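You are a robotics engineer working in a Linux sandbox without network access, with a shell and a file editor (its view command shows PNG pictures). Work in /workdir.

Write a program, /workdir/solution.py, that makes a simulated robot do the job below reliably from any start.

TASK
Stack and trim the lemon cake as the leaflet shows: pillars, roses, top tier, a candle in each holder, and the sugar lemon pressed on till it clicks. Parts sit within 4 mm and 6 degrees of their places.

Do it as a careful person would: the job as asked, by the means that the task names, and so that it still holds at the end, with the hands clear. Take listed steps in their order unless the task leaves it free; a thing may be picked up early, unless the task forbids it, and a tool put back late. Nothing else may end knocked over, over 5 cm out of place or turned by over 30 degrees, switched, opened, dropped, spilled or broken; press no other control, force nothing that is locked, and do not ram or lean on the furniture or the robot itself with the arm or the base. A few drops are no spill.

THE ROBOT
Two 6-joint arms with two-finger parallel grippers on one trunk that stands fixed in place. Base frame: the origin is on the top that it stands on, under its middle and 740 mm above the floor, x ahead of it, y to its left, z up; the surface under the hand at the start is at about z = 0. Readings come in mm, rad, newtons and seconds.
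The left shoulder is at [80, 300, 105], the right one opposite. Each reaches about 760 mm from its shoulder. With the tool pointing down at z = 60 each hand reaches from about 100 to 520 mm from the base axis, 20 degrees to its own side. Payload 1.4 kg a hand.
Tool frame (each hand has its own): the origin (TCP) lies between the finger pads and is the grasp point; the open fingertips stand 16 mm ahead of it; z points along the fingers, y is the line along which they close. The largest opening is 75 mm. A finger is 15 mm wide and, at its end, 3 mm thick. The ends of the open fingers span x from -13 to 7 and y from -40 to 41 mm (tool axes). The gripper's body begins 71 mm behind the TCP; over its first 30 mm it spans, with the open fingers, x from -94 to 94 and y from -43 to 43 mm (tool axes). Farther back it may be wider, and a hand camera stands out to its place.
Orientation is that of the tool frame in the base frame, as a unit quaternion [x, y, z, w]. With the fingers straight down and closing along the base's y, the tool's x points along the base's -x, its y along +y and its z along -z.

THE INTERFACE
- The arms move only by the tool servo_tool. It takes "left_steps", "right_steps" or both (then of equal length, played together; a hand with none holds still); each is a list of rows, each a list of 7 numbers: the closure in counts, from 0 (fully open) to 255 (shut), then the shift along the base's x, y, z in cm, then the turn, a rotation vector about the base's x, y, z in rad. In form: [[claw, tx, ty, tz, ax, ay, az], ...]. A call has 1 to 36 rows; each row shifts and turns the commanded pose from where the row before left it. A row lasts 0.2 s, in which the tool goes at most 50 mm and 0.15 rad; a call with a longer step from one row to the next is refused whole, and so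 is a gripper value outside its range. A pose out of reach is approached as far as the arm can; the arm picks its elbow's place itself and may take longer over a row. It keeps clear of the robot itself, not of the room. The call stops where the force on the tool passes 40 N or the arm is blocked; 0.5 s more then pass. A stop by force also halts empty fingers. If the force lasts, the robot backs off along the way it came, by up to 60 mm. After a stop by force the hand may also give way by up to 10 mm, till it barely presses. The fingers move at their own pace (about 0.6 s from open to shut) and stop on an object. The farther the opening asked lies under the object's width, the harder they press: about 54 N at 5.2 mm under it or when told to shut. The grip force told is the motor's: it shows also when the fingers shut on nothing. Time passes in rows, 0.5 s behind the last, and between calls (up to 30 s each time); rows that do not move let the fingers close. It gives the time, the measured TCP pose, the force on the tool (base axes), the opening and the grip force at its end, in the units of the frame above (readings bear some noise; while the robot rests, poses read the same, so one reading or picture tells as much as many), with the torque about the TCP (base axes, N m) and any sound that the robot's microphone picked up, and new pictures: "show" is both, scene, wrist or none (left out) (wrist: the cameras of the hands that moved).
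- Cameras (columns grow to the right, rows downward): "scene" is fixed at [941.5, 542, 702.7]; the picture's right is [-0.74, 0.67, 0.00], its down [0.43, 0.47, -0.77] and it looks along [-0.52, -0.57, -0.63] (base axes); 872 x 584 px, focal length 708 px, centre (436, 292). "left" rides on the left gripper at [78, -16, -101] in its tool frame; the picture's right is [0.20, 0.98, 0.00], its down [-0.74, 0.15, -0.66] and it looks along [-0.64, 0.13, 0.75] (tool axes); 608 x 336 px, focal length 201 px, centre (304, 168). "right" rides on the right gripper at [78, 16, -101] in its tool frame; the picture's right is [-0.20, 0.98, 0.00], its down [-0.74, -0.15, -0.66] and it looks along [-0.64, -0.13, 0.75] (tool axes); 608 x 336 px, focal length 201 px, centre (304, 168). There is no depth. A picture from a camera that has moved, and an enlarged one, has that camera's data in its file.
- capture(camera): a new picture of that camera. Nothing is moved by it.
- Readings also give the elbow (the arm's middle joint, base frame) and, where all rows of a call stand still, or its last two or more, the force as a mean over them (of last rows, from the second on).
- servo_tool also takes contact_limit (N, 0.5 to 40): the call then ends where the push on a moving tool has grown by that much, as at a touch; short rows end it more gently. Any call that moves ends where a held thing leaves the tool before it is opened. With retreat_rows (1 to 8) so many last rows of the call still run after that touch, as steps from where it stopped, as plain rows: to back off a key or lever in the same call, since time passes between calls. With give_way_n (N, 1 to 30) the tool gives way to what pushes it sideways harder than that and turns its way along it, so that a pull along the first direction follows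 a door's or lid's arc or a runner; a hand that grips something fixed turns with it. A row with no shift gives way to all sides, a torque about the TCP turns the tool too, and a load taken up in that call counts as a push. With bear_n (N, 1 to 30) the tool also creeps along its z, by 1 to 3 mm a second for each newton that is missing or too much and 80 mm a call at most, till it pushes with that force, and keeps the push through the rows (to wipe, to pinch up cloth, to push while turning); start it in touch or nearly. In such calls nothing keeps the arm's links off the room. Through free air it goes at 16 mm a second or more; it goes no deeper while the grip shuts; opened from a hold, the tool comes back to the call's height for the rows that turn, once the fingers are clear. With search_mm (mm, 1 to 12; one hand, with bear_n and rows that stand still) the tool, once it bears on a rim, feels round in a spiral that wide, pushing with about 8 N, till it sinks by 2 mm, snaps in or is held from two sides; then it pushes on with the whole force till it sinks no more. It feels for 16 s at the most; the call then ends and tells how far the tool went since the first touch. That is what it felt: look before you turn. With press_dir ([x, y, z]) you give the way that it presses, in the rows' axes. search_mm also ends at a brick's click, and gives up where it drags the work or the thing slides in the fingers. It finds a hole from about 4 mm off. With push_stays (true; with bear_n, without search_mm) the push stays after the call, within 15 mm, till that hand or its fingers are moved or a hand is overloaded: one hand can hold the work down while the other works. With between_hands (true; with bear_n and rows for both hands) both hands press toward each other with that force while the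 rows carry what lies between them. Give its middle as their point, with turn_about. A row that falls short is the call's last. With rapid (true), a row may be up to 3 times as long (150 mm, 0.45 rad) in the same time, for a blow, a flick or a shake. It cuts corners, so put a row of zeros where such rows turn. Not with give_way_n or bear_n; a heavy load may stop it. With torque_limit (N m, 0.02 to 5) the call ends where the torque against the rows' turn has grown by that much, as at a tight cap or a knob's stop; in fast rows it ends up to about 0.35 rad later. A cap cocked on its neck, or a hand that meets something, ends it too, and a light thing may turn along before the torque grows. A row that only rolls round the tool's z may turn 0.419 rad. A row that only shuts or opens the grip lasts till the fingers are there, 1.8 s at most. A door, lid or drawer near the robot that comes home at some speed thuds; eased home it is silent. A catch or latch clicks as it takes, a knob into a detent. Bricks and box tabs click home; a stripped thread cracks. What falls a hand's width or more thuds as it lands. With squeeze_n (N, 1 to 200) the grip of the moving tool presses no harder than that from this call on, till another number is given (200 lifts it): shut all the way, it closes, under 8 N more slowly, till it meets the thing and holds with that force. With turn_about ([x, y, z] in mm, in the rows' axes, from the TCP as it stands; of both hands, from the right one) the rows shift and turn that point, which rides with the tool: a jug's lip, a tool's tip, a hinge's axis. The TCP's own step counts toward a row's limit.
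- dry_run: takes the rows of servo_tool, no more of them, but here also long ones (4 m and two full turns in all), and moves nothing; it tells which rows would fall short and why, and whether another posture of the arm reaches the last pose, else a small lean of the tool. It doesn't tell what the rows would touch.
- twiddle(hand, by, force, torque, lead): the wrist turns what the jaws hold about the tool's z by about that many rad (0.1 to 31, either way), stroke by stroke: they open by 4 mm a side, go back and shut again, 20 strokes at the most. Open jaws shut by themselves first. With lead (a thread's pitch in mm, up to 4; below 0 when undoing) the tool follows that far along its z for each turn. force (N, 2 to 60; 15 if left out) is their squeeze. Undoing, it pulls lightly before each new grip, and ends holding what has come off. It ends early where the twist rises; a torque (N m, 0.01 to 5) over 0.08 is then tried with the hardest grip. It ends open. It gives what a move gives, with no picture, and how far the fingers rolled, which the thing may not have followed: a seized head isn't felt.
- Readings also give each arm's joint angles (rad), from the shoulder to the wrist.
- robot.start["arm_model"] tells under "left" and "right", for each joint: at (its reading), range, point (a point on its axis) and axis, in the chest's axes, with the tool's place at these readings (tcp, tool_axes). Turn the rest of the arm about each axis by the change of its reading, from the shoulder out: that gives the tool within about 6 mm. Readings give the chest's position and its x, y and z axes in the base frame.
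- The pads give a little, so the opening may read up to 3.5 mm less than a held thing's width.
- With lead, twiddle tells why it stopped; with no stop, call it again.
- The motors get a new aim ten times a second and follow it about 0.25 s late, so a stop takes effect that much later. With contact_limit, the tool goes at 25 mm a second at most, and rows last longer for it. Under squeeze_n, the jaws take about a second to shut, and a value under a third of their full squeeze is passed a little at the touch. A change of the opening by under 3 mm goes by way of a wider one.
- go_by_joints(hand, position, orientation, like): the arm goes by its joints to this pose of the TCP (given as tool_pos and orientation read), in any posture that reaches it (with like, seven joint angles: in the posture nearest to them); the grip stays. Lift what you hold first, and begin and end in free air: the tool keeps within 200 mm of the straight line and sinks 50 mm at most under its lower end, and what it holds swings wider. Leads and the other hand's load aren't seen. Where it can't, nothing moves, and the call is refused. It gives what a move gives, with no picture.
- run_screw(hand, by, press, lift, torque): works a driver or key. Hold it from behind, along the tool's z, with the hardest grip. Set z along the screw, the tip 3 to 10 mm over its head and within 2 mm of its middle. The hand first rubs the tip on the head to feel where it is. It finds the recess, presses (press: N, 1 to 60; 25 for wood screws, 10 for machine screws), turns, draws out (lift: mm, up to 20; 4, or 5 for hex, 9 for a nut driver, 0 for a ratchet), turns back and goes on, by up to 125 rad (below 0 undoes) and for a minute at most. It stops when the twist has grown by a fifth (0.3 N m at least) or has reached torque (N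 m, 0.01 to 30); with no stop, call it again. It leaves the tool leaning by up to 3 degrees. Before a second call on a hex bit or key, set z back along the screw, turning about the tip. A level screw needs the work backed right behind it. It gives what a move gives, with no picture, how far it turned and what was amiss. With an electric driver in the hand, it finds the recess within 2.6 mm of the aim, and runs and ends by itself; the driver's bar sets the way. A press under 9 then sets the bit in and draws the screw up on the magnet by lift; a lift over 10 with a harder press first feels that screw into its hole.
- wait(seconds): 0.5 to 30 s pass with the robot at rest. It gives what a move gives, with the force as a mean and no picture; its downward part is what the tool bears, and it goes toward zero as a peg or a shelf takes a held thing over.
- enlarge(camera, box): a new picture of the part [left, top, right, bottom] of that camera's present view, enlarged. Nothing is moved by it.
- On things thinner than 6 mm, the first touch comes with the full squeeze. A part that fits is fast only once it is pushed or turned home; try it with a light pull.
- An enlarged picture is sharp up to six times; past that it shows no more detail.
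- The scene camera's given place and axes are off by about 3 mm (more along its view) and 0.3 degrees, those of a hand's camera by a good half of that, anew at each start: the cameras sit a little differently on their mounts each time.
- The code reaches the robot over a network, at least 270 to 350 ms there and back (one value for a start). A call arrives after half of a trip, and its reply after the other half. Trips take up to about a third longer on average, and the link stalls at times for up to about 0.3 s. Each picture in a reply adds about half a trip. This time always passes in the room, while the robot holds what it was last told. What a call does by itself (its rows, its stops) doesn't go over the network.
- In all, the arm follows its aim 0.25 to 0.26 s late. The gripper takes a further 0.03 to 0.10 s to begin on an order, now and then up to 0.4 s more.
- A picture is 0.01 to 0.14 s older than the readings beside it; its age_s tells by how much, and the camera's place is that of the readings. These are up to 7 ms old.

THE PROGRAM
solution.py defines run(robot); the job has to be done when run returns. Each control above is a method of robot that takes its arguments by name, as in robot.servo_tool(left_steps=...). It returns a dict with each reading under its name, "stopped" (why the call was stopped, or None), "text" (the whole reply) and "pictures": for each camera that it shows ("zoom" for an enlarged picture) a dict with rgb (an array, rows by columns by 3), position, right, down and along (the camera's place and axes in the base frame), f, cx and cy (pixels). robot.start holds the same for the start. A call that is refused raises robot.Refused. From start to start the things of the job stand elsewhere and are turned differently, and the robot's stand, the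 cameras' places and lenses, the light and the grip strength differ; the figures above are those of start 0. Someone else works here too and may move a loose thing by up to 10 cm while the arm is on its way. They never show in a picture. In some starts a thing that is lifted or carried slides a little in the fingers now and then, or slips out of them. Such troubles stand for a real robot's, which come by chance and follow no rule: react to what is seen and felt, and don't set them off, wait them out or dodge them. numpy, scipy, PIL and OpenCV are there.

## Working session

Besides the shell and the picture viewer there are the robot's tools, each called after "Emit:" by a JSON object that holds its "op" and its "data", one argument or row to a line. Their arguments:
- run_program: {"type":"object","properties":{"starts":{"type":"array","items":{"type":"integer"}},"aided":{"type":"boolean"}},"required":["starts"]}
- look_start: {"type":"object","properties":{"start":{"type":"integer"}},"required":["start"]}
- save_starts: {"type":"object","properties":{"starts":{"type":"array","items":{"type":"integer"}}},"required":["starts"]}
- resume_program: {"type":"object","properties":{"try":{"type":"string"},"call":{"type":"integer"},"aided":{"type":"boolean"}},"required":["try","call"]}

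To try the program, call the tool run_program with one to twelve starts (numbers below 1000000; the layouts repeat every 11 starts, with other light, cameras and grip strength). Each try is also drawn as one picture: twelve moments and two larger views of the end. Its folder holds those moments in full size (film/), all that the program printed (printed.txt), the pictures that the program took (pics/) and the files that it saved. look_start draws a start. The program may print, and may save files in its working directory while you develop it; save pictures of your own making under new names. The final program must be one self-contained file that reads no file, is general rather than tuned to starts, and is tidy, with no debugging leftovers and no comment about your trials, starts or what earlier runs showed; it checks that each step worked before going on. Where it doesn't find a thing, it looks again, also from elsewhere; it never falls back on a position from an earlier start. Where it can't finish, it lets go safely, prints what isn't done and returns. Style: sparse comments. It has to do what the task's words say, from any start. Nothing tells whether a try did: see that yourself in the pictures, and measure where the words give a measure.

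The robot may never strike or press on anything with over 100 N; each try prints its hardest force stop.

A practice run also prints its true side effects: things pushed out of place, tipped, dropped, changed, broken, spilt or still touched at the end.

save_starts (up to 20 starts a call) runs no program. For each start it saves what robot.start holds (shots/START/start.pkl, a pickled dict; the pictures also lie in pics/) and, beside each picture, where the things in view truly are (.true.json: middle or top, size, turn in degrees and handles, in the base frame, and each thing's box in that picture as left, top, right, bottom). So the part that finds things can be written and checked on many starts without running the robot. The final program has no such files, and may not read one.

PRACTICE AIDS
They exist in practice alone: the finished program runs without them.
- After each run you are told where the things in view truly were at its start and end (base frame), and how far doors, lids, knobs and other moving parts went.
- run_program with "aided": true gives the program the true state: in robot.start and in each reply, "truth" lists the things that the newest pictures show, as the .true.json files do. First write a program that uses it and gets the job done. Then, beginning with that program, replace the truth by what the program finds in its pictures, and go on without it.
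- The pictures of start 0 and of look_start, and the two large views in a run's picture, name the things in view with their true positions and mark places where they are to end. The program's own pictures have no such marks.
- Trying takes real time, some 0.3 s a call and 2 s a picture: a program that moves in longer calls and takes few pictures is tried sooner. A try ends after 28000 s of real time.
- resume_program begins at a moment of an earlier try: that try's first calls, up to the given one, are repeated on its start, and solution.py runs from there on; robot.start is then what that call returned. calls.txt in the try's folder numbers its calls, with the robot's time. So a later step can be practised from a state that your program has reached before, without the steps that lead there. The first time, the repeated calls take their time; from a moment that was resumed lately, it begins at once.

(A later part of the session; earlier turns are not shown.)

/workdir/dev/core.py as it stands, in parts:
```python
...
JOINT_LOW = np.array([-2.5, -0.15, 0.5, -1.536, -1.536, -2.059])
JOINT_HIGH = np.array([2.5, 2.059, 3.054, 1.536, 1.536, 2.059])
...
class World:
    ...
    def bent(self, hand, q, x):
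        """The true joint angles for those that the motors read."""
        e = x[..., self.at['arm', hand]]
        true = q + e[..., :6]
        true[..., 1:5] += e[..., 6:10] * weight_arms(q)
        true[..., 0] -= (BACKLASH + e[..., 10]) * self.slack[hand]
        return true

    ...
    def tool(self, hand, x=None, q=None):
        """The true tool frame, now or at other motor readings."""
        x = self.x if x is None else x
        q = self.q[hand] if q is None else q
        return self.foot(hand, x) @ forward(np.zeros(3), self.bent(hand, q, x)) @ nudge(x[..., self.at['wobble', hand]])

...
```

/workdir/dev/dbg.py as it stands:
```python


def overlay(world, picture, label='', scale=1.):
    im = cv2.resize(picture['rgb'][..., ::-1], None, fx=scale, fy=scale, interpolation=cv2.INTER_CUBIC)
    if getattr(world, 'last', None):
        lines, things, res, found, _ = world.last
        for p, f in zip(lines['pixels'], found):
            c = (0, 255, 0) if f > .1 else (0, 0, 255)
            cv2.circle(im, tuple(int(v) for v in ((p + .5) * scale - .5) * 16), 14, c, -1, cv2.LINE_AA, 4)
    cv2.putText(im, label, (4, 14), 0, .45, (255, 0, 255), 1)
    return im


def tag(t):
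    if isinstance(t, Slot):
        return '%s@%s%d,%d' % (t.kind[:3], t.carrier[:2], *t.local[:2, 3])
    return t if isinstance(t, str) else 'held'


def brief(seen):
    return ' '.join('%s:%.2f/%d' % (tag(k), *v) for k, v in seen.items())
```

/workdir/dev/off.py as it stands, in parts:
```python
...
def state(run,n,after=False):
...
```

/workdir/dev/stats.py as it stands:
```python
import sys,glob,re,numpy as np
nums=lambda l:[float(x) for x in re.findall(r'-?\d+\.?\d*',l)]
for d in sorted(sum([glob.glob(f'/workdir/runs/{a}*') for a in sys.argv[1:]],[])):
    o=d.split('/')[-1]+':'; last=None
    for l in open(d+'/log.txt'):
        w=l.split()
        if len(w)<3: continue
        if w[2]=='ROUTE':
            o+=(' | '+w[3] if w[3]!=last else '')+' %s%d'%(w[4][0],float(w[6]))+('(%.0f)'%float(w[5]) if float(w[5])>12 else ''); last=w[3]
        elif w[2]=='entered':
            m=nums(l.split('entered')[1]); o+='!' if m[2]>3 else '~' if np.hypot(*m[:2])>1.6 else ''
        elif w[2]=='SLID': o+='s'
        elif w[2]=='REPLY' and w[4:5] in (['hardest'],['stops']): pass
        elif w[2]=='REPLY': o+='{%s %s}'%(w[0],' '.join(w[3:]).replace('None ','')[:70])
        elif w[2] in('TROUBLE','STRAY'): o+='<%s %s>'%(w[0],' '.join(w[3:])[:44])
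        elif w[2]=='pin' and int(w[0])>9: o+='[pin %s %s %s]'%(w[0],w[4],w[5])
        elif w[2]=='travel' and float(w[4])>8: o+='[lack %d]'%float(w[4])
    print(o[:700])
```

Emit:
{"op": "run_program", "data": {
  "starts": [55,56,57,58,59,60,61,73,63,64,65]
}}

```text
start 55: the program ran to its end; ended at 1232 s after 763 calls; force stops 0; side effects: none; picture: runs/020_start55/film.png
truly, at the start (base frame, mm): bottom cake tier middle [467.0, -14.0, 33.0], turned 82.0 degrees; cake pillar middle [444.0, -275.0, 49.0], turned 97.0 degrees; cake pillar middle [438.0, -220.0, 49.0], turned 97.0 degrees; cake pillar middle [385.0, -282.0, 49.0], turned 97.0 degrees; cake pillar middle [378.0, -228.0, 49.0], turned 97.0 degrees; sugar rose middle [509.0, 185.0, 25.0], turned 85.0 degrees; sugar rose middle [515.0, 255.0, 25.0], turned 85.0 degrees; sugar rose middle [521.0, 325.0, 25.0], turned 85.0 degrees; sugar rose middle [460.0, 190.0, 25.0], turned 85.0 degrees; sugar rose middle [465.0, 259.0, 25.0], turned 85.0 degrees; sugar rose middle [471.0, 329.0, 25.0], turned 85.0 degrees; top cake tier middle [467.0, -378.0, 82.0], turned 97.0 degrees; candle holder middle [406.0, 182.0, 22.0], turned 85.0 degrees; cake candle middle [356.0, 186.0, 38.0], turned 85.0 degrees; candle holder middle [410.0, 236.0, 22.0], turned 85.0 degrees; cake candle middle [361.0, 241.0, 38.0], turned 85.0 degrees
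truly, at the end (base frame, mm): bottom cake tier middle [467.0, -14.0, 33.0], turned 82.0 degrees; cake pillar middle [491.0, -46.0, 79.0], turned 124.0 degrees; cake pillar middle [499.0, 11.0, 79.0], turned -142.0 degrees; cake pillar middle [443.0, 18.0, 79.0], turned -139.0 degrees; sugar rose middle [412.0, 30.0, 66.0], turned 66.0 degrees; sugar rose middle [477.0, 55.0, 66.0], turned 54.0 degrees; sugar rose middle [533.0, 13.0, 66.0], turned 103.0 degrees; sugar rose middle [458.0, -83.0, 66.0], turned 68.0 degrees; sugar rose middle [523.0, -57.0, 66.0], turned 129.0 degrees; top cake tier middle [467.0, -14.0, 159.0], turned 172.0 degrees; candle holder middle [462.0, -48.0, 164.0], turned 14.0 degrees; cake candle middle [501.0, -20.0, 200.0], turned 123.0 degrees; candle holder middle [472.0, 19.0, 164.0], turned 11.0 degrees; cake candle middle [472.0, 19.0, 200.0], turned 129.0 degrees; candle holder middle [433.0, -9.0, 164.0], turned 104.0 degrees; cake candle middle [432.0, -9.0, 200.0], turned 88.0 degrees
real 2238 s

start 56: the program ran to its end; ended at 1026 s after 729 calls; force stops 0; side effects: none; picture: runs/020_start56/film.png
truly, at the start (base frame, mm): bottom cake tier middle [501.0, 70.0, 33.0], turned 79.0 degrees; cake pillar middle [448.0, -232.0, 49.0], turned 92.0 degrees; cake pillar middle [446.0, -177.0, 49.0], turned 92.0 degrees; cake pillar middle [388.0, -234.0, 49.0], turned 92.0 degrees; cake pillar middle [386.0, -179.0, 49.0], turned 92.0 degrees; sugar rose middle [514.0, 294.0, 25.0], turned 81.0 degrees; sugar rose middle [525.0, 363.0, 25.0], turned 81.0 degrees; sugar rose middle [537.0, 432.0, 25.0], turned 81.0 degrees; sugar rose middle [465.0, 302.0, 25.0], turned 81.0 degrees; sugar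 rose middle [476.0, 371.0, 25.0], turned 81.0 degrees; sugar rose middle [487.0, 440.0, 25.0], turned 81.0 degrees; top cake tier middle [461.0, -337.0, 82.0], turned 92.0 degrees; candle holder middle [410.0, 299.0, 22.0], turned 81.0 degrees; cake candle middle [361.0, 307.0, 38.0], turned 81.0 degrees; candle holder middle [419.0, 353.0, 22.0], turned 81.0 degrees; cake candle middle [370.0, 361.0, 38.0], turned 81.0 degrees
truly, at the end (base frame, mm): bottom cake tier middle [503.0, 70.0, 33.0], turned 78.0 degrees; cake pillar middle [481.0, 103.0, 79.0], turned 106.0 degrees; cake pillar middle [525.0, 37.0, 79.0], turned 176.0 degrees; cake pillar middle [469.0, 48.0, 79.0], turned -156.0 degrees; cake pillar middle [536.0, 92.0, 79.0], turned 128.0 degrees; sugar rose middle [313.0, -387.0, 18.0], turned -50.0 degrees; sugar rose middle [525.0, 363.0, 25.0], turned 81.0 degrees; sugar rose middle [537.0, 432.0, 25.0], turned 81.0 degrees; sugar rose middle [465.0, 302.0, 25.0], turned 81.0 degrees; sugar rose middle [569.0, 92.0, 66.0], turned -17.0 degrees; sugar rose middle [487.0, 440.0, 25.0], turned 81.0 degrees; top cake tier middle [461.0, -337.0, 82.0], turned 92.0 degrees; candle holder middle [410.0, 299.0, 22.0], turned 81.0 degrees; cake candle middle [361.0, 307.0, 38.0], turned 81.0 degrees; candle holder middle [419.0, 353.0, 22.0], turned 81.0 degrees; cake candle middle [370.0, 361.0, 38.0], turned 81.0 degrees
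Stopped: the rose could not be set down
Not done: rose (5 of 6 not in place)
Not done: tier (1 of 1 not in place)
Not done: holder (4 of 4 not in place)
Not done: candle (4 of 4 not in place)
Not done: lemon (1 of 1 not in place)
real 1887 s

start 57: the program ran to its end; ended at 1048 s after 639 calls; force stops 0; side effects: none; picture: runs/020_start57/film.png
truly, at the start (base frame, mm): bottom cake tier middle [397.0, 141.0, 33.0], turned 87.0 degrees; cake pillar middle [400.0, -131.0, 49.0], turned 105.0 degrees; cake pillar middle [386.0, -78.0, 49.0], turned 105.0 degrees; cake pillar middle [342.0, -146.0, 49.0], turned 105.0 degrees; cake pillar middle [328.0, -93.0, 49.0], turned 105.0 degrees; sugar rose middle [467.0, 341.0, 25.0], turned 80.0 degrees; sugar rose middle [479.0, 410.0, 25.0], turned 80.0 degrees; sugar rose middle [491.0, 479.0, 25.0], turned 80.0 degrees; sugar rose middle [418.0, 349.0, 25.0], turned 80.0 degrees; sugar rose middle [430.0, 418.0, 25.0], turned 80.0 degrees; sugar rose middle [441.0, 487.0, 25.0], turned 80.0 degrees; top cake tier middle [437.0, -230.0, 82.0], turned 105.0 degrees; candle holder middle [364.0, 346.0, 22.0], turned 80.0 degrees; cake candle middle [314.0, 354.0, 38.0], turned 80.0 degrees; candle holder middle [373.0, 400.0, 22.0], turned 80.0 degrees; cake candle middle [323.0, 408.0, 38.0], turned 80.0 degrees
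truly, at the end (base frame, mm): bottom cake tier middle [397.0, 141.0, 33.0], turned 87.0 degrees; cake pillar middle [370.0, 171.0, 79.0], turned -151.0 degrees; cake pillar middle [424.0, 112.0, 79.0], turned -176.0 degrees; cake pillar middle [427.0, 168.0, 79.0], turned 105.0 degrees; sugar rose middle [335.0, 110.0, 66.0], turned 88.0 degrees; sugar rose middle [459.0, 173.0, 66.0], turned 77.0 degrees; sugar rose middle [456.0, 104.0, 66.0], turned 60.0 degrees; sugar rose middle [401.0, 212.0, 66.0], turned 39.0 degrees; sugar rose middle [338.0, 179.0, 66.0], turned 45.0 degrees; top cake tier middle [397.0, 142.0, 159.0], turned -93.0 degrees; candle holder middle [364.0, 144.0, 164.0], turned 89.0 degrees; cake candle middle [364.0, 143.0, 200.0], turned 133.0 degrees; candle holder middle [396.0, 108.0, 164.0], turned 96.0 degrees; cake candle middle [397.0, 108.0, 200.0], turned 98.0 degrees; candle holder middle [432.0, 140.0, 164.0], turned 44.0 degrees; cake candle middle [400.0, 175.0, 200.0], turned 70.0 degrees
real 1926 s

start 58: the program ran to its end; ended at 1079 s after 673 calls; force stops 0; side effects: none; picture: runs/020_start58/film.png
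truly, at the start (base frame, mm): bottom cake tier middle [474.0, -37.0, 33.0], turned 63.0 degrees; cake pillar middle [424.0, -320.0, 49.0], turned 82.0 degrees; cake pillar middle [432.0, -266.0, 49.0], turned 82.0 degrees; cake pillar middle [365.0, -312.0, 49.0], turned 82.0 degrees; cake pillar middle [372.0, -257.0, 49.0], turned 82.0 degrees; sugar rose middle [520.0, 182.0, 25.0], turned 82.0 degrees; sugar rose middle [529.0, 251.0, 25.0], turned 82.0 degrees; sugar rose middle [539.0, 321.0, 25.0], turned 82.0 degrees; sugar rose middle [470.0, 189.0, 25.0], turned 82.0 degrees; sugar rose middle [480.0, 258.0, 25.0], turned 82.0 degrees; sugar rose middle [490.0, 328.0, 25.0], turned 82.0 degrees; top cake tier middle [419.0, -426.0, 82.0], turned 82.0 degrees; candle holder middle [416.0, 184.0, 22.0], turned 82.0 degrees; cake candle middle [366.0, 191.0, 38.0], turned 82.0 degrees; candle holder middle [424.0, 238.0, 22.0], turned 82.0 degrees; cake candle middle [374.0, 245.0, 38.0], turned 82.0 degrees
truly, at the end (base frame, mm): bottom cake tier middle [474.0, -37.0, 33.0], turned 63.0 degrees; cake pillar middle [487.0, -75.0, 79.0], turned 106.0 degrees; cake pillar middle [512.0, -25.0, 79.0], turned 153.0 degrees; cake pillar middle [462.0, 1.0, 79.0], turned 169.0 degrees; sugar rose middle [513.0, -96.0, 66.0], turned 26.0 degrees; sugar rose middle [436.0, 22.0, 66.0], turned 50.0 degrees; sugar rose middle [405.0, -40.0, 66.0], turned 27.0 degrees; sugar rose middle [506.0, 25.0, 66.0], turned 45.0 degrees; sugar rose middle [545.0, -33.0, 66.0], turned 69.0 degrees; sugar rose middle [443.0, -100.0, 66.0], turned -3.0 degrees; top cake tier middle [475.0, -37.0, 159.0], turned 64.0 degrees; candle holder middle [505.0, -53.0, 164.0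], turned 125.0 degrees; cake candle middle [491.0, -7.0, 200.0], turned 7.0 degrees; candle holder middle [460.0, -68.0, 164.0], turned -10.0 degrees; cake candle middle [445.0, -22.0, 200.0], turned -13.0 degrees; candle holder middle [445.0, -22.0, 164.0], turned 69.0 degrees
real 1930 s

start 59: the program ran to its end; ended at 732 s after 452 calls; force stops 0; side effects: none; picture: runs/020_start59/film.png
truly, at the start (base frame, mm): bottom cake tier middle [489.0, -43.0, 33.0], turned 73.0 degrees; cake pillar middle [427.0, -294.0, 49.0], turned 101.0 degrees; cake pillar middle [417.0, -240.0, 49.0], turned 101.0 degrees; cake pillar middle [368.0, -306.0, 49.0], turned 101.0 degrees; cake pillar middle [358.0, -252.0, 49.0], turned 101.0 degrees; sugar rose middle [539.0, 196.0, 25.0], turned 101.0 degrees; sugar rose middle [526.0, 265.0, 25.0], turned 101.0 degrees; sugar rose middle [513.0, 334.0, 25.0], turned 101.0 degrees; sugar rose middle [490.0, 187.0, 25.0], turned 101.0 degrees; sugar rose middle [477.0, 256.0, 25.0], turned 101.0 degrees; sugar rose middle [464.0, 325.0, 25.0], turned 101.0 degrees; top cake tier middle [456.0, -396.0, 82.0], turned 101.0 degrees; candle holder middle [440.0, 165.0, 22.0], turned 101.0 degrees; cake candle middle [391.0, 156.0, 38.0], turned 101.0 degrees; candle holder middle [430.0, 219.0, 22.0], turned 101.0 degrees; cake candle middle [380.0, 210.0, 38.0], turned 101.0 degrees
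truly, at the end (base frame, mm): bottom cake tier middle [489.0, -43.0, 33.0], turned 72.0 degrees; cake pillar middle [525.0, -24.0, 79.0], turned -132.0 degrees; cake pillar middle [508.0, -78.0, 79.0], turned 114.0 degrees; cake pillar middle [470.0, -7.0, 79.0], turned 66.0 degrees; cake pillar middle [454.0, -61.0, 79.0], turned 48.0 degrees; sugar rose middle [140.0, 261.0, 17.0], turned 35.0 degrees; sugar rose middle [526.0, 265.0, 25.0], turned 101.0 degrees; sugar rose middle [513.0, 334.0, 25.0], turned 101.0 degrees; sugar rose middle [490.0, 187.0, 25.0], turned 101.0 degrees; sugar rose middle [477.0, 256.0, 25.0], turned 101.0 degrees; sugar rose middle [536.0, -94.0, 66.0], turned 174.0 degrees; top cake tier middle [456.0, -396.0, 82.0], turned 101.0 degrees; candle holder middle [440.0, 165.0, 22.0], turned 101.0 degrees; cake candle middle [391.0, 156.0, 38.0], turned 101.0 degrees; candle holder middle [430.0, 219.0, 22.0], turned 101.0 degrees; cake candle middle [380.0, 210.0, 38.0], turned 101.0 degrees
Stopped: the rose could not be set down
Not done: rose (5 of 6 not in place)
Not done: tier (1 of 1 not in place)
Not done: holder (4 of 4 not in place)
Not done: candle (4 of 4 not in place)
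Not done: lemon (1 of 1 not in place)
real 1318 s

start 60: the program ran to its end; ended at 1448 s after 896 calls; force stops 0; side effects: none; picture: runs/020_start60/film.png
truly, at the start (base frame, mm): bottom cake tier middle [487.0, -89.0, 33.0], turned 75.0 degrees; cake pillar middle [461.0, -340.0, 49.0], turned 92.0 degrees; cake pillar middle [459.0, -285.0, 49.0], turned 92.0 degrees; cake pillar middle [401.0, -343.0, 49.0], turned 92.0 degrees; cake pillar middle [399.0, -288.0, 49.0], turned 92.0 degrees; sugar rose middle [517.0, 211.0, 25.0], turned 77.0 degrees; sugar rose middle [532.0, 279.0, 25.0], turned 77.0 degrees; sugar rose middle [548.0, 347.0, 25.0], turned 77.0 degrees; sugar rose middle [468.0, 222.0, 25.0], turned 77.0 degrees; sugar rose middle [484.0, 290.0, 25.0], turned 77.0 degrees; sugar rose middle [499.0, 358.0, 25.0], turned 77.0 degrees; top cake tier middle [475.0, -445.0, 82.0], turned 92.0 degrees; candle holder middle [414.0, 221.0, 22.0], turned 77.0 degrees; cake candle middle [365.0, 232.0, 38.0], turned 77.0 degrees; candle holder middle [426.0, 275.0, 22.0], turned 77.0 degrees; cake candle middle [377.0, 286.0, 38.0], turned 77.0 degrees
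truly, at the end (base frame, mm): bottom cake tier middle [488.0, -89.0, 33.0], turned 75.0 degrees; cake pillar middle [523.0, -68.0, 79.0], turned 139.0 degrees; cake pillar middle [508.0, -123.0, 79.0], turned 85.0 degrees; cake pillar middle [468.0, -54.0, 79.0], turned 73.0 degrees; sugar rose middle [537.0, -137.0, 66.0], turned 115.0 degrees; sugar rose middle [438.0, -40.0, 66.0], turned -27.0 degrees; sugar rose middle [470.0, -156.0, 66.0], turned 48.0 degrees; sugar rose middle [555.0, -71.0, 66.0], turned 140.0 degrees; sugar rose middle [420.0, -107.0, 66.0], turned 11.0 degrees; sugar rose middle [506.0, -21.0, 66.0], turned 14.0 degrees; top cake tier middle [488.0, -89.0, 159.0], turned 166.0 degrees; candle holder middle [480.0, -122.0, 164.0], turned -39.0 degrees; cake candle middle [455.0, -80.0, 200.0], turned 101.0 degrees; candle holder middle [455.0, -80.0, 164.0], turned -82.0 degrees; cake candle middle [497.0, -55.0, 200.0], turned 83.0 degrees; candle holder middle [497.0, -55.0, 164.0], turned 23.0 degrees
real 2499 s

start 61: the program ran to its end; ended at 1139 s after 658 calls; force stops 0; side effects: none; picture: runs/020_start61/film.png
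truly, at the start (base frame, mm): bottom cake tier middle [446.0, -28.0, 33.0], turned 94.0 degrees; cake pillar middle [432.0, -276.0, 49.0], turned 93.0 degrees; cake pillar middle [430.0, -221.0, 49.0], turned 93.0 degrees; cake pillar middle [372.0, -279.0, 49.0], turned 93.0 degrees; cake pillar middle [370.0, -224.0, 49.0], turned 93.0 degrees; sugar rose middle [546.0, 187.0, 25.0], turned 100.0 degrees; sugar rose middle [533.0, 256.0, 25.0], turned 100.0 degrees; sugar rose middle [520.0, 325.0, 25.0], turned 100.0 degrees; sugar rose middle [496.0, 178.0, 25.0], turned 100.0 degrees; sugar rose middle [484.0, 247.0, 25.0], turned 100.0 degrees; sugar rose middle [471.0, 315.0, 25.0], turned 100.0 degrees; top cake tier middle [447.0, -381.0, 82.0], turned 93.0 degrees; candle holder middle [447.0, 156.0, 22.0], turned 100.0 degrees; cake candle middle [397.0, 147.0, 38.0], turned 100.0 degrees; candle holder middle [437.0, 210.0, 22.0], turned 100.0 degrees; cake candle middle [387.0, 201.0, 38.0], turned 100.0 degrees
truly, at the end (base frame, mm): bottom cake tier middle [446.0, -28.0, 33.0], turned 94.0 degrees; cake pillar middle [472.0, 2.0, 79.0], turned 97.0 degrees; cake pillar middle [476.0, -54.0, 79.0], turned 178.0 degrees; cake pillar middle [416.0, -2.0, 79.0], turned -170.0 degrees; sugar rose middle [508.0, -59.0, 66.0], turned 23.0 degrees; sugar rose middle [441.0, 42.0, 66.0], turned 70.0 degrees; sugar rose middle [383.0, 2.0, 66.0], turned 98.0 degrees; sugar rose middle [451.0, -97.0, 66.0], turned 106.0 degrees; sugar rose middle [388.0, -67.0, 66.0], turned 89.0 degrees; sugar rose middle [504.0, 11.0, 66.0], turned 35.0 degrees; top cake tier middle [446.0, -29.0, 159.0], turned -176.0 degrees; candle holder middle [444.0, 4.0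, 164.0], turned 111.0 degrees; cake candle middle [480.0, -27.0, 200.0], turned 134.0 degrees; candle holder middle [413.0, -32.0, 164.0], turned 103.0 degrees; cake candle middle [449.0, -63.0, 200.0], turned 127.0 degrees; candle holder middle [449.0, -63.0, 164.0], turned 174.0 degrees
real 1991 s

start 73: the program ran to its end; ended at 1447 s after 860 calls; force stops 0; side effects: none; picture: runs/020_start73/film.png
truly, at the start (base frame, mm): bottom cake tier middle [491.0, -42.0, 33.0], turned 97.0 degrees; cake pillar middle [457.0, -304.0, 49.0], turned 117.0 degrees; cake pillar middle [431.0, -255.0, 49.0], turned 117.0 degrees; cake pillar middle [403.0, -332.0, 49.0], turned 117.0 degrees; cake pillar middle [378.0, -283.0, 49.0], turned 117.0 degrees; sugar rose middle [549.0, 169.0, 25.0], turned 99.0 degrees; sugar rose middle [538.0, 238.0, 25.0], turned 99.0 degrees; sugar rose middle [527.0, 307.0, 25.0], turned 99.0 degrees; sugar rose middle [499.0, 161.0, 25.0], turned 99.0 degrees; sugar rose middle [488.0, 230.0, 25.0], turned 99.0 degrees; sugar rose middle [477.0, 299.0, 25.0], turned 99.0 degrees; top cake tier middle [513.0, -393.0, 82.0], turned 117.0 degrees; candle holder middle [449.0, 140.0, 22.0], turned 99.0 degrees; cake candle middle [399.0, 133.0, 38.0], turned 99.0 degrees; candle holder middle [440.0, 195.0, 22.0], turned 99.0 degrees; cake candle middle [391.0, 187.0, 38.0], turned 99.0 degrees
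truly, at the end (base frame, mm): bottom cake tier middle [492.0, -42.0, 33.0], turned 97.0 degrees; cake pillar middle [515.0, -10.0, 79.0], turned 174.0 degrees; cake pillar middle [523.0, -67.0, 79.0], turned 138.0 degrees; cake pillar middle [467.0, -74.0, 79.0], turned 87.0 degrees; sugar rose middle [436.0, -84.0, 66.0], turned 111.0 degrees; sugar rose middle [427.0, -16.0, 66.0], turned 85.0 degrees; sugar rose middle [547.0, 0.0, 66.0], turned 46.0 degrees; sugar rose middle [483.0, 27.0, 66.0], turned 24.0 degrees; sugar rose middle [501.0, -112.0, 66.0], turned 80.0 degrees; sugar rose middle [556.0, -69.0, 66.0], turned 52.0 degrees; top cake tier middle [491.0, -43.0, 159.0], turned -172.0 degrees; candle holder middle [487.0, -9.0, 164.0], turned 58.0 degrees; cake candle middle [487.0, -9.0, 200.0], turned 135.0 degrees; candle holder middle [457.0, -47.0, 164.0], turned 99.0 degrees; cake candle middle [495.0, -76.0, 200.0], turned 146.0 degrees; candle holder middle [495.0, -76.0, 164.0], turned 166.0 degrees
real 2505 s

start 63: the program ran to its end; ended at 1282 s after 737 calls; force stops 0; side effects: none; picture: runs/020_start63/film.png
truly, at the start (base frame, mm): bottom cake tier middle [466.0, -78.0, 33.0], turned 83.0 degrees; cake pillar middle [448.0, -336.0, 49.0], turned 88.0 degrees; cake pillar middle [450.0, -281.0, 49.0], turned 88.0 degrees; cake pillar middle [388.0, -334.0, 49.0], turned 88.0 degrees; cake pillar middle [390.0, -279.0, 49.0], turned 88.0 degrees; sugar rose middle [541.0, 171.0, 25.0], turned 94.0 degrees; sugar rose middle [537.0, 241.0, 25.0], turned 94.0 degrees; sugar rose middle [533.0, 311.0, 25.0], turned 94.0 degrees; sugar rose middle [491.0, 168.0, 25.0], turned 94.0 degrees; sugar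 rose middle [487.0, 238.0, 25.0], turned 94.0 degrees; sugar rose middle [483.0, 308.0, 25.0], turned 94.0 degrees; top cake tier middle [455.0, -441.0, 82.0], turned 88.0 degrees; candle holder middle [439.0, 153.0, 22.0], turned 94.0 degrees; cake candle middle [389.0, 150.0, 38.0], turned 94.0 degrees; candle holder middle [436.0, 208.0, 22.0], turned 94.0 degrees; cake candle middle [386.0, 204.0, 38.0], turned 94.0 degrees
truly, at the end (base frame, mm): bottom cake tier middle [466.0, -78.0, 33.0], turned 83.0 degrees; cake pillar middle [497.0, -53.0, 79.0], turned 86.0 degrees; cake pillar middle [491.0, -109.0, 79.0], turned 95.0 degrees; cake pillar middle [441.0, -47.0, 79.0], turned 68.0 degrees; sugar rose middle [474.0, -8.0, 66.0], turned 75.0 degrees; sugar rose middle [410.0, -36.0, 66.0], turned 76.0 degrees; sugar rose middle [402.0, -106.0, 66.0], turned 62.0 degrees; sugar rose middle [530.0, -50.0, 66.0], turned -9.0 degrees; sugar rose middle [457.0, -147.0, 66.0], turned 95.0 degrees; sugar rose middle [522.0, -120.0, 66.0], turned 59.0 degrees; top cake tier middle [466.0, -79.0, 159.0], turned 174.0 degrees; candle holder middle [462.0, -113.0, 164.0], turned 46.0 degrees; cake candle middle [462.0, -113.0, 200.0], turned 87.0 degrees; candle holder middle [470.0, -45.0, 164.0], turned 18.0 degrees; cake candle middle [470.0, -45.0, 200.0], turned 94.0 degrees; candle holder middle [432.0, -75.0, 164.0], turned 135.0 degrees
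real 2248 s

start 64: the program ran to its end; ended at 1207 s after 710 calls; force stops 0; side effects: none; picture: runs/020_start64/film.png
truly, at the start (base frame, mm): bottom cake tier middle [475.0, -15.0, 33.0], turned 108.0 degrees; cake pillar middle [452.0, -324.0, 49.0], turned 94.0 degrees; cake pillar middle [449.0, -269.0, 49.0], turned 94.0 degrees; cake pillar middle [392.0, -328.0, 49.0], turned 94.0 degrees; cake pillar middle [389.0, -273.0, 49.0], turned 94.0 degrees; sugar rose middle [517.0, 220.0, 25.0], turned 77.0 degrees; sugar rose middle [532.0, 288.0, 25.0], turned 77.0 degrees; sugar rose middle [548.0, 357.0, 25.0], turned 77.0 degrees; sugar rose middle [468.0, 231.0, 25.0], turned 77.0 degrees; sugar rose middle [484.0, 300.0, 25.0], turned 77.0 degrees; sugar rose middle [499.0, 368.0, 25.0], turned 77.0 degrees; top cake tier middle [469.0, -428.0, 82.0], turned 94.0 degrees; candle holder middle [414.0, 231.0, 22.0], turned 77.0 degrees; cake candle middle [365.0, 242.0, 38.0], turned 77.0 degrees; candle holder middle [426.0, 285.0, 22.0], turned 77.0 degrees; cake candle middle [377.0, 296.0, 38.0], turned 77.0 degrees
truly, at the end (base frame, mm): bottom cake tier middle [476.0, -15.0, 33.0], turned 108.0 degrees; cake pillar middle [511.0, -33.0, 79.0], turned 132.0 degrees; cake pillar middle [494.0, 21.0, 79.0], turned 125.0 degrees; cake pillar middle [458.0, -50.0, 79.0], turned -168.0 degrees; sugar rose middle [523.0, 37.0, 66.0], turned -31.0 degrees; sugar rose middle [407.0, 0.0, 66.0], turned 24.0 degrees; sugar rose middle [429.0, -67.0, 66.0], turned 52.0 degrees; sugar rose middle [545.0, -29.0, 66.0], turned -22.0 degrees; sugar rose middle [498.0, -81.0, 66.0], turned 60.0 degrees; sugar rose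 middle [454.0, 52.0, 66.0], turned 34.0 degrees; top cake tier middle [476.0, -15.0, 159.0], turned 108.0 degrees; candle holder middle [486.0, -47.0, 164.0], turned -37.0 degrees; cake candle middle [444.0, -26.0, 200.0], turned -26.0 degrees; candle holder middle [444.0, -25.0, 164.0], turned -39.0 degrees; cake candle middle [465.0, 17.0, 200.0], turned -34.0 degrees; candle holder middle [466.0, 17.0, 164.0], turned 42.0 degrees
real 2066 s

start 65: the program ran to its end; ended at 1102 s after 651 calls; force stops 0; side effects: none; picture: runs/020_start65/film.png
truly, at the start (base frame, mm): bottom cake tier middle [408.0, 66.0, 33.0], turned 86.0 degrees; cake pillar middle [420.0, -182.0, 49.0], turned 98.0 degrees; cake pillar middle [413.0, -127.0, 49.0], turned 98.0 degrees; cake pillar middle [361.0, -189.0, 49.0], turned 98.0 degrees; cake pillar middle [354.0, -135.0, 49.0], turned 98.0 degrees; sugar rose middle [534.0, 266.0, 25.0], turned 86.0 degrees; sugar rose middle [539.0, 335.0, 25.0], turned 86.0 degrees; sugar rose middle [544.0, 405.0, 25.0], turned 86.0 degrees; sugar rose middle [484.0, 269.0, 25.0], turned 86.0 degrees; sugar rose middle [489.0, 339.0, 25.0], turned 86.0 degrees; sugar rose middle [494.0, 409.0, 25.0], turned 86.0 degrees; top cake tier middle [444.0, -284.0, 82.0], turned 98.0 degrees; candle holder middle [430.0, 261.0, 22.0], turned 86.0 degrees; cake candle middle [380.0, 265.0, 38.0], turned 86.0 degrees; candle holder middle [434.0, 316.0, 22.0], turned 86.0 degrees; cake candle middle [384.0, 320.0, 38.0], turned 86.0 degrees
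truly, at the end (base frame, mm): bottom cake tier middle [408.0, 66.0, 33.0], turned 86.0 degrees; cake pillar middle [435.0, 37.0, 79.0], turned 93.0 degrees; cake pillar middle [438.0, 93.0, 79.0], turned 103.0 degrees; cake pillar middle [378.0, 40.0, 79.0], turned 60.0 degrees; sugar rose middle [412.0, 136.0, 66.0], turned 58.0 degrees; sugar rose middle [471.0, 97.0, 66.0], turned 85.0 degrees; sugar rose middle [346.0, 35.0, 66.0], turned 78.0 degrees; sugar rose middle [350.0, 105.0, 66.0], turned 74.0 degrees; sugar rose middle [404.0, -4.0, 66.0], turned 23.0 degrees; sugar rose middle [467.0, 28.0, 66.0], turned 55.0 degrees; top cake tier middle [408.0, 66.0, 159.0], turned 87.0 degrees; candle holder middle [442.0, 64.0, 164.0], turned 83.0 degrees; cake candle middle [374.0, 68.0, 200.0], turned 4.0 degrees; candle holder middle [410.0, 100.0, 164.0], turned 60.0 degrees; cake candle middle [410.0, 100.0, 200.0], turned 0.0 degrees; candle holder middle [374.0, 68.0, 164.0], turned 41.0 degrees
real 1949 s
```

```bash
cd /workdir; python dev/stats.py 020 | cut -c1-640
```

```text
020_start55: | pillar r50 l45 r45 r60 r45 | rose l45(21) r55(15) l35(14) l45! r40 l25 l45 l30! | tier r55 | holder l55 l55 l35 l40 | candle l50 l50 l40 l40 | lemon r55s{755 heard: snap}
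020_start56: | pillar l60 r60 r55 l35s r55 | rose l25(24) l65(19)!!!!<291 the rose does not go in>!!<335 the cake is not seen where it should be>! l65(35) l35(21) r65(16)!!sss<487 the rose slid in the fingers>ss!!!ss!<565 the rose does not go in>!!s!!<632 the rose does not go in> r55(26)!s<689 the rose slid in the fingers>sss<703 the rose slid in the fingers>s<709 the rose slid in the fingers>ss<717 the rose slid in the fingers>s<722 the rose slid in the fingers>
020_start57: | pillar l60 r50 r50 l25 r50 | rose l15 l20 l25 l30 l25 l25 | tier r60 | holder l25 l25 l30 l25 | candle l30 l25 l30 l25 | lemon r60{631 heard: snap}
020_start58: | pillar r45~ l35 r50 r65 r45s | rose l40 l50 l25 l40! l30 l40 | tier r55 | holder l45 l40 l45 l35 | candle l50 l45 l45 l40 | lemon r60{665 heard: snap}
020_start59: | pillar r50 r35 r55 r40 | rose l55(21) r50(13)~!!!<278 the rose does not go in> l30(23) l70(17)!!!!<430 the rose does not go in><434 there is no room to set the rose down><435 there is no room to set the rose down><436 there is no room to set the rose down><437 there is no room to set the rose down><438 there is no room to set the rose down><439 there is no room to set the rose down><440 there is no room to set the rose down><441 there is no room to set the rose down>{445 the left forearm leant on something, up to 5 N}{446 the left forearm leant on something, up to 5 N}{447 the left forearm leant on something, up to 5 
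020_start60: | pillar r50 r40s r40 r30 | rose l50(21) r60(15) l50(22) r70(16) l45 r45 l40 l45 r45 l50 | tier r40~ | holder l55 r40 l55 r35 l50 l55 | candle l55 r50 l55 r50 l55 l60 | lemon r50{888 heard: snap}
020_start61: | pillar r55 r40 r45 r35 | rose l30(31) l65(25) l55(15) l40(16) r30 l30 l40(14) l30 | tier r45 | holder l55 l55 l40 l40 | candle l50 l50 l40 l40 | lemon r55{650 heard: snap}
020_start63: | pillar r45 r35 r30 r25 | rose l45(19) r50(13) l40(20) l70(14) l45 r35 l40 l45 r40 l45 | tier r35 | holder l55 l45 r45 l45 l55 | candle l60 l50 r45 l50 l55 | lemon r45{729 heard: snap}
020_start64: | pillar r45 r55 r40 r45 | rose l25(19) l65(14) l45 r40 l50 l45 r40 l25 l45 | tier r50 | holder l45 l50 l35 l45 | candle l50 l55 l40 l50 | lemon r55{702 heard: snap}
020_start65: | pillar r50 l35 r50 r60 r45 | rose l25 l15 l35 l25 l25 l25 | tier r55 | holder l30 l40 l25 l30! | candle l30 l30 l25 l25 | lemon r60{643 heard: snap}
020_start73: | pillar r45 r35s r40 r35 | rose l45(29) r40(24){188 the right upper arm leant on something, up to 4 N}<189 the right arm touches the leaflet> l55(22)!~ l45 r40 l45 l45 r40 l45 | tier r45 | holder l55 r60 l55 r40 l55 l55(13) | candle l55 r50 l55 r40 l55 l55 | lemon r55{852 heard: snap}
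```

```bash
cd /workdir && d=runs/020_start59; awk '$1>=200 && $1<=282' $d/log.txt | grep -v "leaflet\|check \| grip " | awk '/obs/{printf "[%s%s] ", $4, substr($5,1,1); next} {$2=""; print}' | cut -c1-150 | head -75
```

```text
[107r] 203  look right 0.68 265.00 0.99 115.00 0.00 0
[108r] 203  hover [ 2.82 0.46 -0.66]
205  entered [-19.82 -3.51 2.89] [3.8 0.3 3.1]
206  seated 0 [-28.71 -4.07 13.56] [-2.5 -0.1 3.1]
207  seated 3 [-35.3 -3.32 13.37] [-0.7 -0.6 5.8]
208  seated 6 [-39.48 -2.58 13.29] [ 0. -1.4 7.3]
[109r] 209  look right 0.45 209.00 0.90 105.00 0.00 0
[110r] 209  look right 0.97 215.00 0.88 115.00 0.00 0
[111r] 209  home 17.90
[112r] 211  look right 0.93 237.00 0.97 115.00 0.00 0
[113r] [114s] 212  ACROSS 0.83 63.00 [ 0.73 -0.73 -0.93 0. ]
[115r] 216  look right 0.96 305.00 0.98 116.00 0.00 0
[116r] 216  hover [8.95 2.2 5.32]
[117r] 220  look right 0.97 264.00 0.98 116.00 0.00 0
[118r] 220  hover [8.03 1.93 0.43]
[119r] 224  look right 0.97 264.00 0.98 116.00 0.00 0
[120r] 224  hover [ 4.86 0.87 -0.49]
[121r] 228  look right 0.94 272.00 0.99 115.00 0.00 0
[122r] 228  hover [4.31 1.15 0.72]
230  entered [-17.34 -2.51 4.52] [-1.4 0.5 0.9]
[123r] 231  look right 0.96 238.00 0.94 115.00 0.00 0
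[124r] [125r] 233  look right 0.94 257.00 0.97 116.00 0.00 0
[126r] [127s] 234  ACROSS 0.84 67.00 [-0.21 0.71 -0.8 0. ]
[128r] 238  look right 0.94 263.00 0.97 116.00 0.00 0
[129r] 238  hover [1.99 0.59 1.44]
[130r] 242  look right 0.94 250.00 0.97 116.00 0.00 0
[131r] 242  hover [-2.84 -0.44 -2. ]
[132r] 246  look right 0.94 254.00 0.98 115.00 0.00 0
[133r] 246  hover [-3.08 -0.73 -1.64]
[134r] 250  look right 0.94 262.00 0.98 116.00 0.00 0
[135r] 250  hover [0.67 0.21 1.67]
252  entered [-15.65 -1.92 4.91] [-0.9 -0.1 1. ]
[136r] 253  look right 0.94 234.00 0.94 115.00 0.00 0
[137r] [138r] 255  look right 0.95 271.00 0.97 116.00 0.00 0
[139r] [140s] 256  ACROSS 0.85 66.00 [-0.07 -0.02 -0.84 0. ]
[141r] 260  look right 0.95 342.00 0.98 116.00 0.00 0
[142r] 260  hover [8.33 1.97 7.85]
[143r] 264  look right 0.95 281.00 0.98 116.00 0.00 0
[144r] 264  hover [7.54 1.69 1.38]
[145r] 268  look right 0.65 271.00 0.99 115.00 0.00 0
[146r] 268  hover [ 5.01 1.75 -1. ]
[147r] 272  look right 0.96 261.00 0.99 115.00 0.00 0
[148r] 272  hover [-1.4 -0.13 2.49]
274  entered [-13.01 -1.94 5. ] [ 2.5 -0.5 3.1]
[149r] 275  look right 0.96 251.00 0.94 115.00 0.00 0
[150r] [151r] 277  look right 0.95 294.00 0.99 115.00 0.00 0
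[152r] [153s] 278  ACROSS 0.84 67.00 [-0.02 0.45 -1.04 0. ]
278  TROUBLE the rose does not go in
279  travel right 0.00
[154s] 281  place 14.26
281  travel right 0.00
```

```bash
cd /workdir && d=runs/020_start59; awk '$1>=184 && $1<=232' $d/moves.txt | cut -c1-170; awk '$1>=178 && $1<=203' $d/log.txt | grep "hover\|place\|REPLY"; cd dev; python - <<'E'
from off import *
for n in (104,108,109,119,122):
    w,name,pic,a=state('020_start59',n,True); print(n,name,w.q['right'], w.bent('right',w.q['right'],w.x), w.tool('right')[:3,3])
print(JOINT_LOW,JOINT_HIGH)
E
```

```text
186 r L0.5 | want -2.6 -10.8 -64.3 | miss 19.3 4.4 4.9 | dq 73 43 -29 55 -405 25 | eq 1 20 -45 -64 -1 -0 | sag 1 -7 -2 37 -3 2 | F 4 2 -1
188 r L0.4 | want -17.8 -3.6 -7.9 | miss 2.2 -0.8 3.1 | dq -1 -22 63 45 5 -3 | eq -2 -22 32 -31 -2 2 | sag 1 -17 20 69 -3 2 | F 5 0 1
189 r L0.4 | want -2.3 -0.5 -3.4 | miss 1.2 0.8 1.4 | dq -0 12 -12 20 1 -2 | eq 1 -6 7 -12 0 -0 | sag 2 -8 7 82 -2 1 | F -1 0 -1
190 r L0.4 | want -1.4 -0.5 -1.5 | miss 1.6 0.9 1.8 | dq -0 5 -5 11 -0 0 | eq 1 -3 -1 -8 -1 -2 | sag 1 -6 5 86 -2 1 | F -3 1 -2
192 r L0.4 | want -2.8 -3.7 -3.5 | miss 2.3 1.9 -0.7 | dq -7 3 7 16 4 -6 | eq 2 1 3 -15 1 -4 | sag 1 -5 5 90 -1 2 | F -6 -0 -4
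193 r L0.4 | want -2.4 -1.8 0.7 | miss 1.4 0.0 0.0 | dq -2 -2 -0 13 -1 4 | eq -1 -5 10 -15 0 6 | sag -0 -5 4 96 -2 4 | F 2 1 -0
194 r L0.4 | want -1.6 0.5 -0.0 | miss 3.9 1.9 2.5 | dq 2 4 -8 13 -0 -6 | eq 2 -2 -5 -17 -1 -4 | sag 0 -3 -0 100 -2 1 | F -7 1 -3
196 r L0.4 | want -6.7 -0.2 -4.1 | miss 5.8 0.1 -1.5 | dq 2 4 5 26 3 3 | eq -2 4 0 -26 -0 -0 | sag -1 -2 1 100 -2 3 | F 2 0 0
197 r L0.4 | want -5.8 -0.1 1.5 | miss 7.8 -0.1 3.5 | dq 2 -5 1 25 0 0 | eq -4 1 -12 -26 0 1 | sag 0 -4 1 100 -1 3 | F -6 1 -3
198 r L0.4 | want -7.6 -0.3 -3.4 | miss 0.7 -1.0 -0.9 | dq 3 -2 13 25 -0 -1 | eq -2 -11 24 -18 -1 3 | sag 1 -5 6 100 -2 2 | F 3 1 -1
200 r L0.4 | want 1.3 1.1 3.4 | miss 2.0 -0.2 1.4 | dq 1 -0 -11 0 2 -0 | eq -1 8 -21 7 0 -1 | sag 2 -0 -3 100 -1 1 | F 4 0 1
201 r L0.4 | want -2.0 0.3 -1.5 | miss -4.3 0.0 -1.0 | dq 1 -10 24 -9 -1 2 | eq 2 -9 19 4 -1 6 | sag 3 -4 5 97 -1 2 | F 4 1 1
202 r L0.4 | want 4.1 0.1 0.9 | miss 4.3 0.2 2.4 | dq -2 7 -14 -7 1 -5 | eq -1 5 -17 -6 1 -3 | sag 2 -0 -3 96 -1 -0 | F 5 1 -0
204 r L0.0 | want -2.1 -1.2 -9.0 | miss -15.9 -3.1 1.5 | dq -3 -28 90 -55 4 5 | eq -0 -6 -2 77 2 4 | sag 3 -2 4 98 -1 1 | F 4 1 2
205 r L0.0 | want 15.3 3.6 -4.0 | miss -17.9 -1.9 3.5 | dq 2 -1 23 -92 -4 -3 | eq 2 -14 7 78 6 -1 | sag 3 -2 4 98 -1 1 | F 4 0 3
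206 r L0.0 | want 17.1 3.6 -13.7 | miss -25.1 -3.9 11.6 | dq 2 1 58 -130 -6 2 | eq -0 -19 -16 131 11 8 | sag 3 -2 4 98 -1 1 | F -2 -0 3
207 r L0.0 | want 24.9 3.9 -14.8 | miss -30.4 -4.3 14.0 | dq 1 15 35 -147 -12 -8 | eq -2 -23 -13 156 24 7 | sag 3 -2 4 98 -1 1 | F -1 -1 6
208 r L0.0 | want 30.5 3.9 -17.2 | miss -34.0 -3.8 16.7 | dq 2 21 31 -170 -24 -6 | eq -3 -29 -10 167 33 17 | sag 3 -2 4 98 -1 1 | F 0 -1 7
210 r L0.0 | want 33.2 5.4 8.4 | miss -0.8 1.6 -2.9 | dq 7 92 -211 7 -35 -33 | eq 4 -5 20 -14 -2 2 | sag 3 -2 4 98 -1 1 | F -2 0 -1
213 r L0.4 | want 1.6 -5.6 3.1 | miss 4.6 2.2 1.1 | dq -17 8 -20 19 19 -1 | eq 3 3 -7 -20 -1 -1 | sag 3 -2 4 98 -1 1 | F 4 1 -1
214 r L0.4 | want -4.7 -2.2 -1.1 | miss 0.3 1.5 -2.0 | dq -2 -5 11 17 0 1 | eq 3 -2 12 -12 -2 -1 | sag 1 -3 7 100 -1 1 | F 1 1 -0
215 r L0.4 | want -0.3 -1.5 2.0 | miss 7.9 2.1 5.7 | dq -3 1 -9 10 2 1 | eq 1 0 -18 -27 -0 -0 | sag 0 -3 3 100 0 1 | F 0 1 -1
217 r L0.4 | want -7.3 -2.0 -5.9 | miss 3.9 1.3 -3.0 | dq -2 14 -7 42 3 -2 | eq 1 2 11 -27 1 -0 | sag -0 -3 10 100 0 2 | F 2 1 0
218 r L0.4 | want -3.9 -1.3 3.0 | miss 8.3 3.2 2.9 | dq -1 -4 -7 25 -1 1 | eq 3 -1 -6 -40 -2 3 | sag -1 -3 5 100 0 2 | F 4 1 0
219 r L0.4 | want -8.7 -2.5 -2.9 | miss 7.3 0.9 0.9 | dq -2 -1 9 38 2 -3 | eq -1 3 -4 -30 -0 -3 | sag -2 -3 8 100 1 0 | F -0 0 -0
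221 r L0.4 | want -6.9 -1.8 -0.9 | miss 2.9 0.5 -2.9 | dq -2 -2 6 31 3 -2 | eq 0 -2 16 -25 -1 1 | sag -1 -4 9 100 1 2 | F -4 0 -3
222 r L0.4 | want -2.9 -0.6 2.9 | miss 11.8 2.7 6.9 | dq 0 -0 -12 23 0 -1 | eq 1 8 -36 -34 -0 0 | sag -1 -3 3 100 1 1 | F -5 1 -2
223 r L0.4 | want -12.1 -2.3 -6.9 | miss 5.0 0.9 0.9 | dq 0 -13 44 28 0 1 | eq -0 3 -7 -18 1 -3 | sag -2 -7 17 100 1 1 | F 0 1 -1
225 r L0.4 | want -4.1 -0.7 0.2 | miss 6.3 0.7 2.6 | dq 0 0 -3 21 0 4 | eq -1 -3 0 -30 0 2 | sag -2 -8 20 100 1 2 | F 3 1 0
226 r L0.4 | want -6.4 -0.5 -2.6 | miss 2.8 0.7 -0.9 | dq 2 2 2 29 -0 -2 | eq 1 -1 6 -19 -1 3 | sag -1 -7 20 100 1 2 | F -4 -0 -2
227 r L0.4 | want -3.3 0.3 0.9 | miss 2.9 0.5 -0.5 | dq 2 -0 -4 18 1 -2 | eq -1 -4 12 -23 1 5 | sag -1 -7 18 100 2 0 | F -3 1 -2
229 r L0.0 | want -3.7 -1.0 -10.5 | miss -13.7 -3.1 4.9 | dq -0 -22 81 -40 -1 -4 | eq -1 -17 9 62 3 -7 | sag -1 -5 13 100 1 -2 | F 4 1 2
230 r L0.0 | want 13.6 2.8 -6.8 | miss -15.1 -3.0 5.6 | dq 1 9 15 -80 -4 8 | eq -2 -15 3 72 7 -5 | sag -1 -5 13 100 1 -2 | F -1 0 1
232 r L0.0 | want 13.2 4.5 7.2 | miss -1.7 -0.2 -0.8 | dq 6 25 -74 -14 -8 6 | eq 0 5 -8 14 0 -1 | sag -1 -5 13 100 1 -2 | F -5 -0 -1
 182   316 place 11.98
 191   333 hover [4.39 1.87 3.14]
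 195   337 hover [7.82 0.63 3.67]
 199   342 hover [-1.9  -0.98 -3.22]
 203   346 hover [ 2.82  0.46 -0.66]
104 right [ 0.21  0.96  0.59  1.4   0.87 -1.4 ] [ 0.21  0.96  0.59  1.46  0.88 -1.41] [542.52 -99.65 108.44]
108 right [ 0.21  0.95  0.6   1.39  0.87 -1.4 ] [ 0.21  0.96  0.6   1.45  0.88 -1.41] [538.64 -99.41 104.3 ]
109 right [ 0.21  0.87  0.8   1.41  0.91 -1.38] [ 0.21  0.87  0.8   1.47  0.91 -1.38] [ 502.43 -101.21   96.24]
119 right [ 0.2   0.97  0.58  1.4   0.9  -1.42] [ 0.2   0.98  0.58  1.46  0.9  -1.42] [540.49 -99.82 104.2 ]
122 right [ 0.2   0.96  0.6   1.4   0.9  -1.41] [ 0.2   0.97  0.6   1.46  0.9  -1.41] [540.07 -99.5  105.37]
[-2.5  -0.15  0.5  -1.54 -1.54 -2.06] [2.5  2.06 3.05 1.54 1.54 2.06]
```

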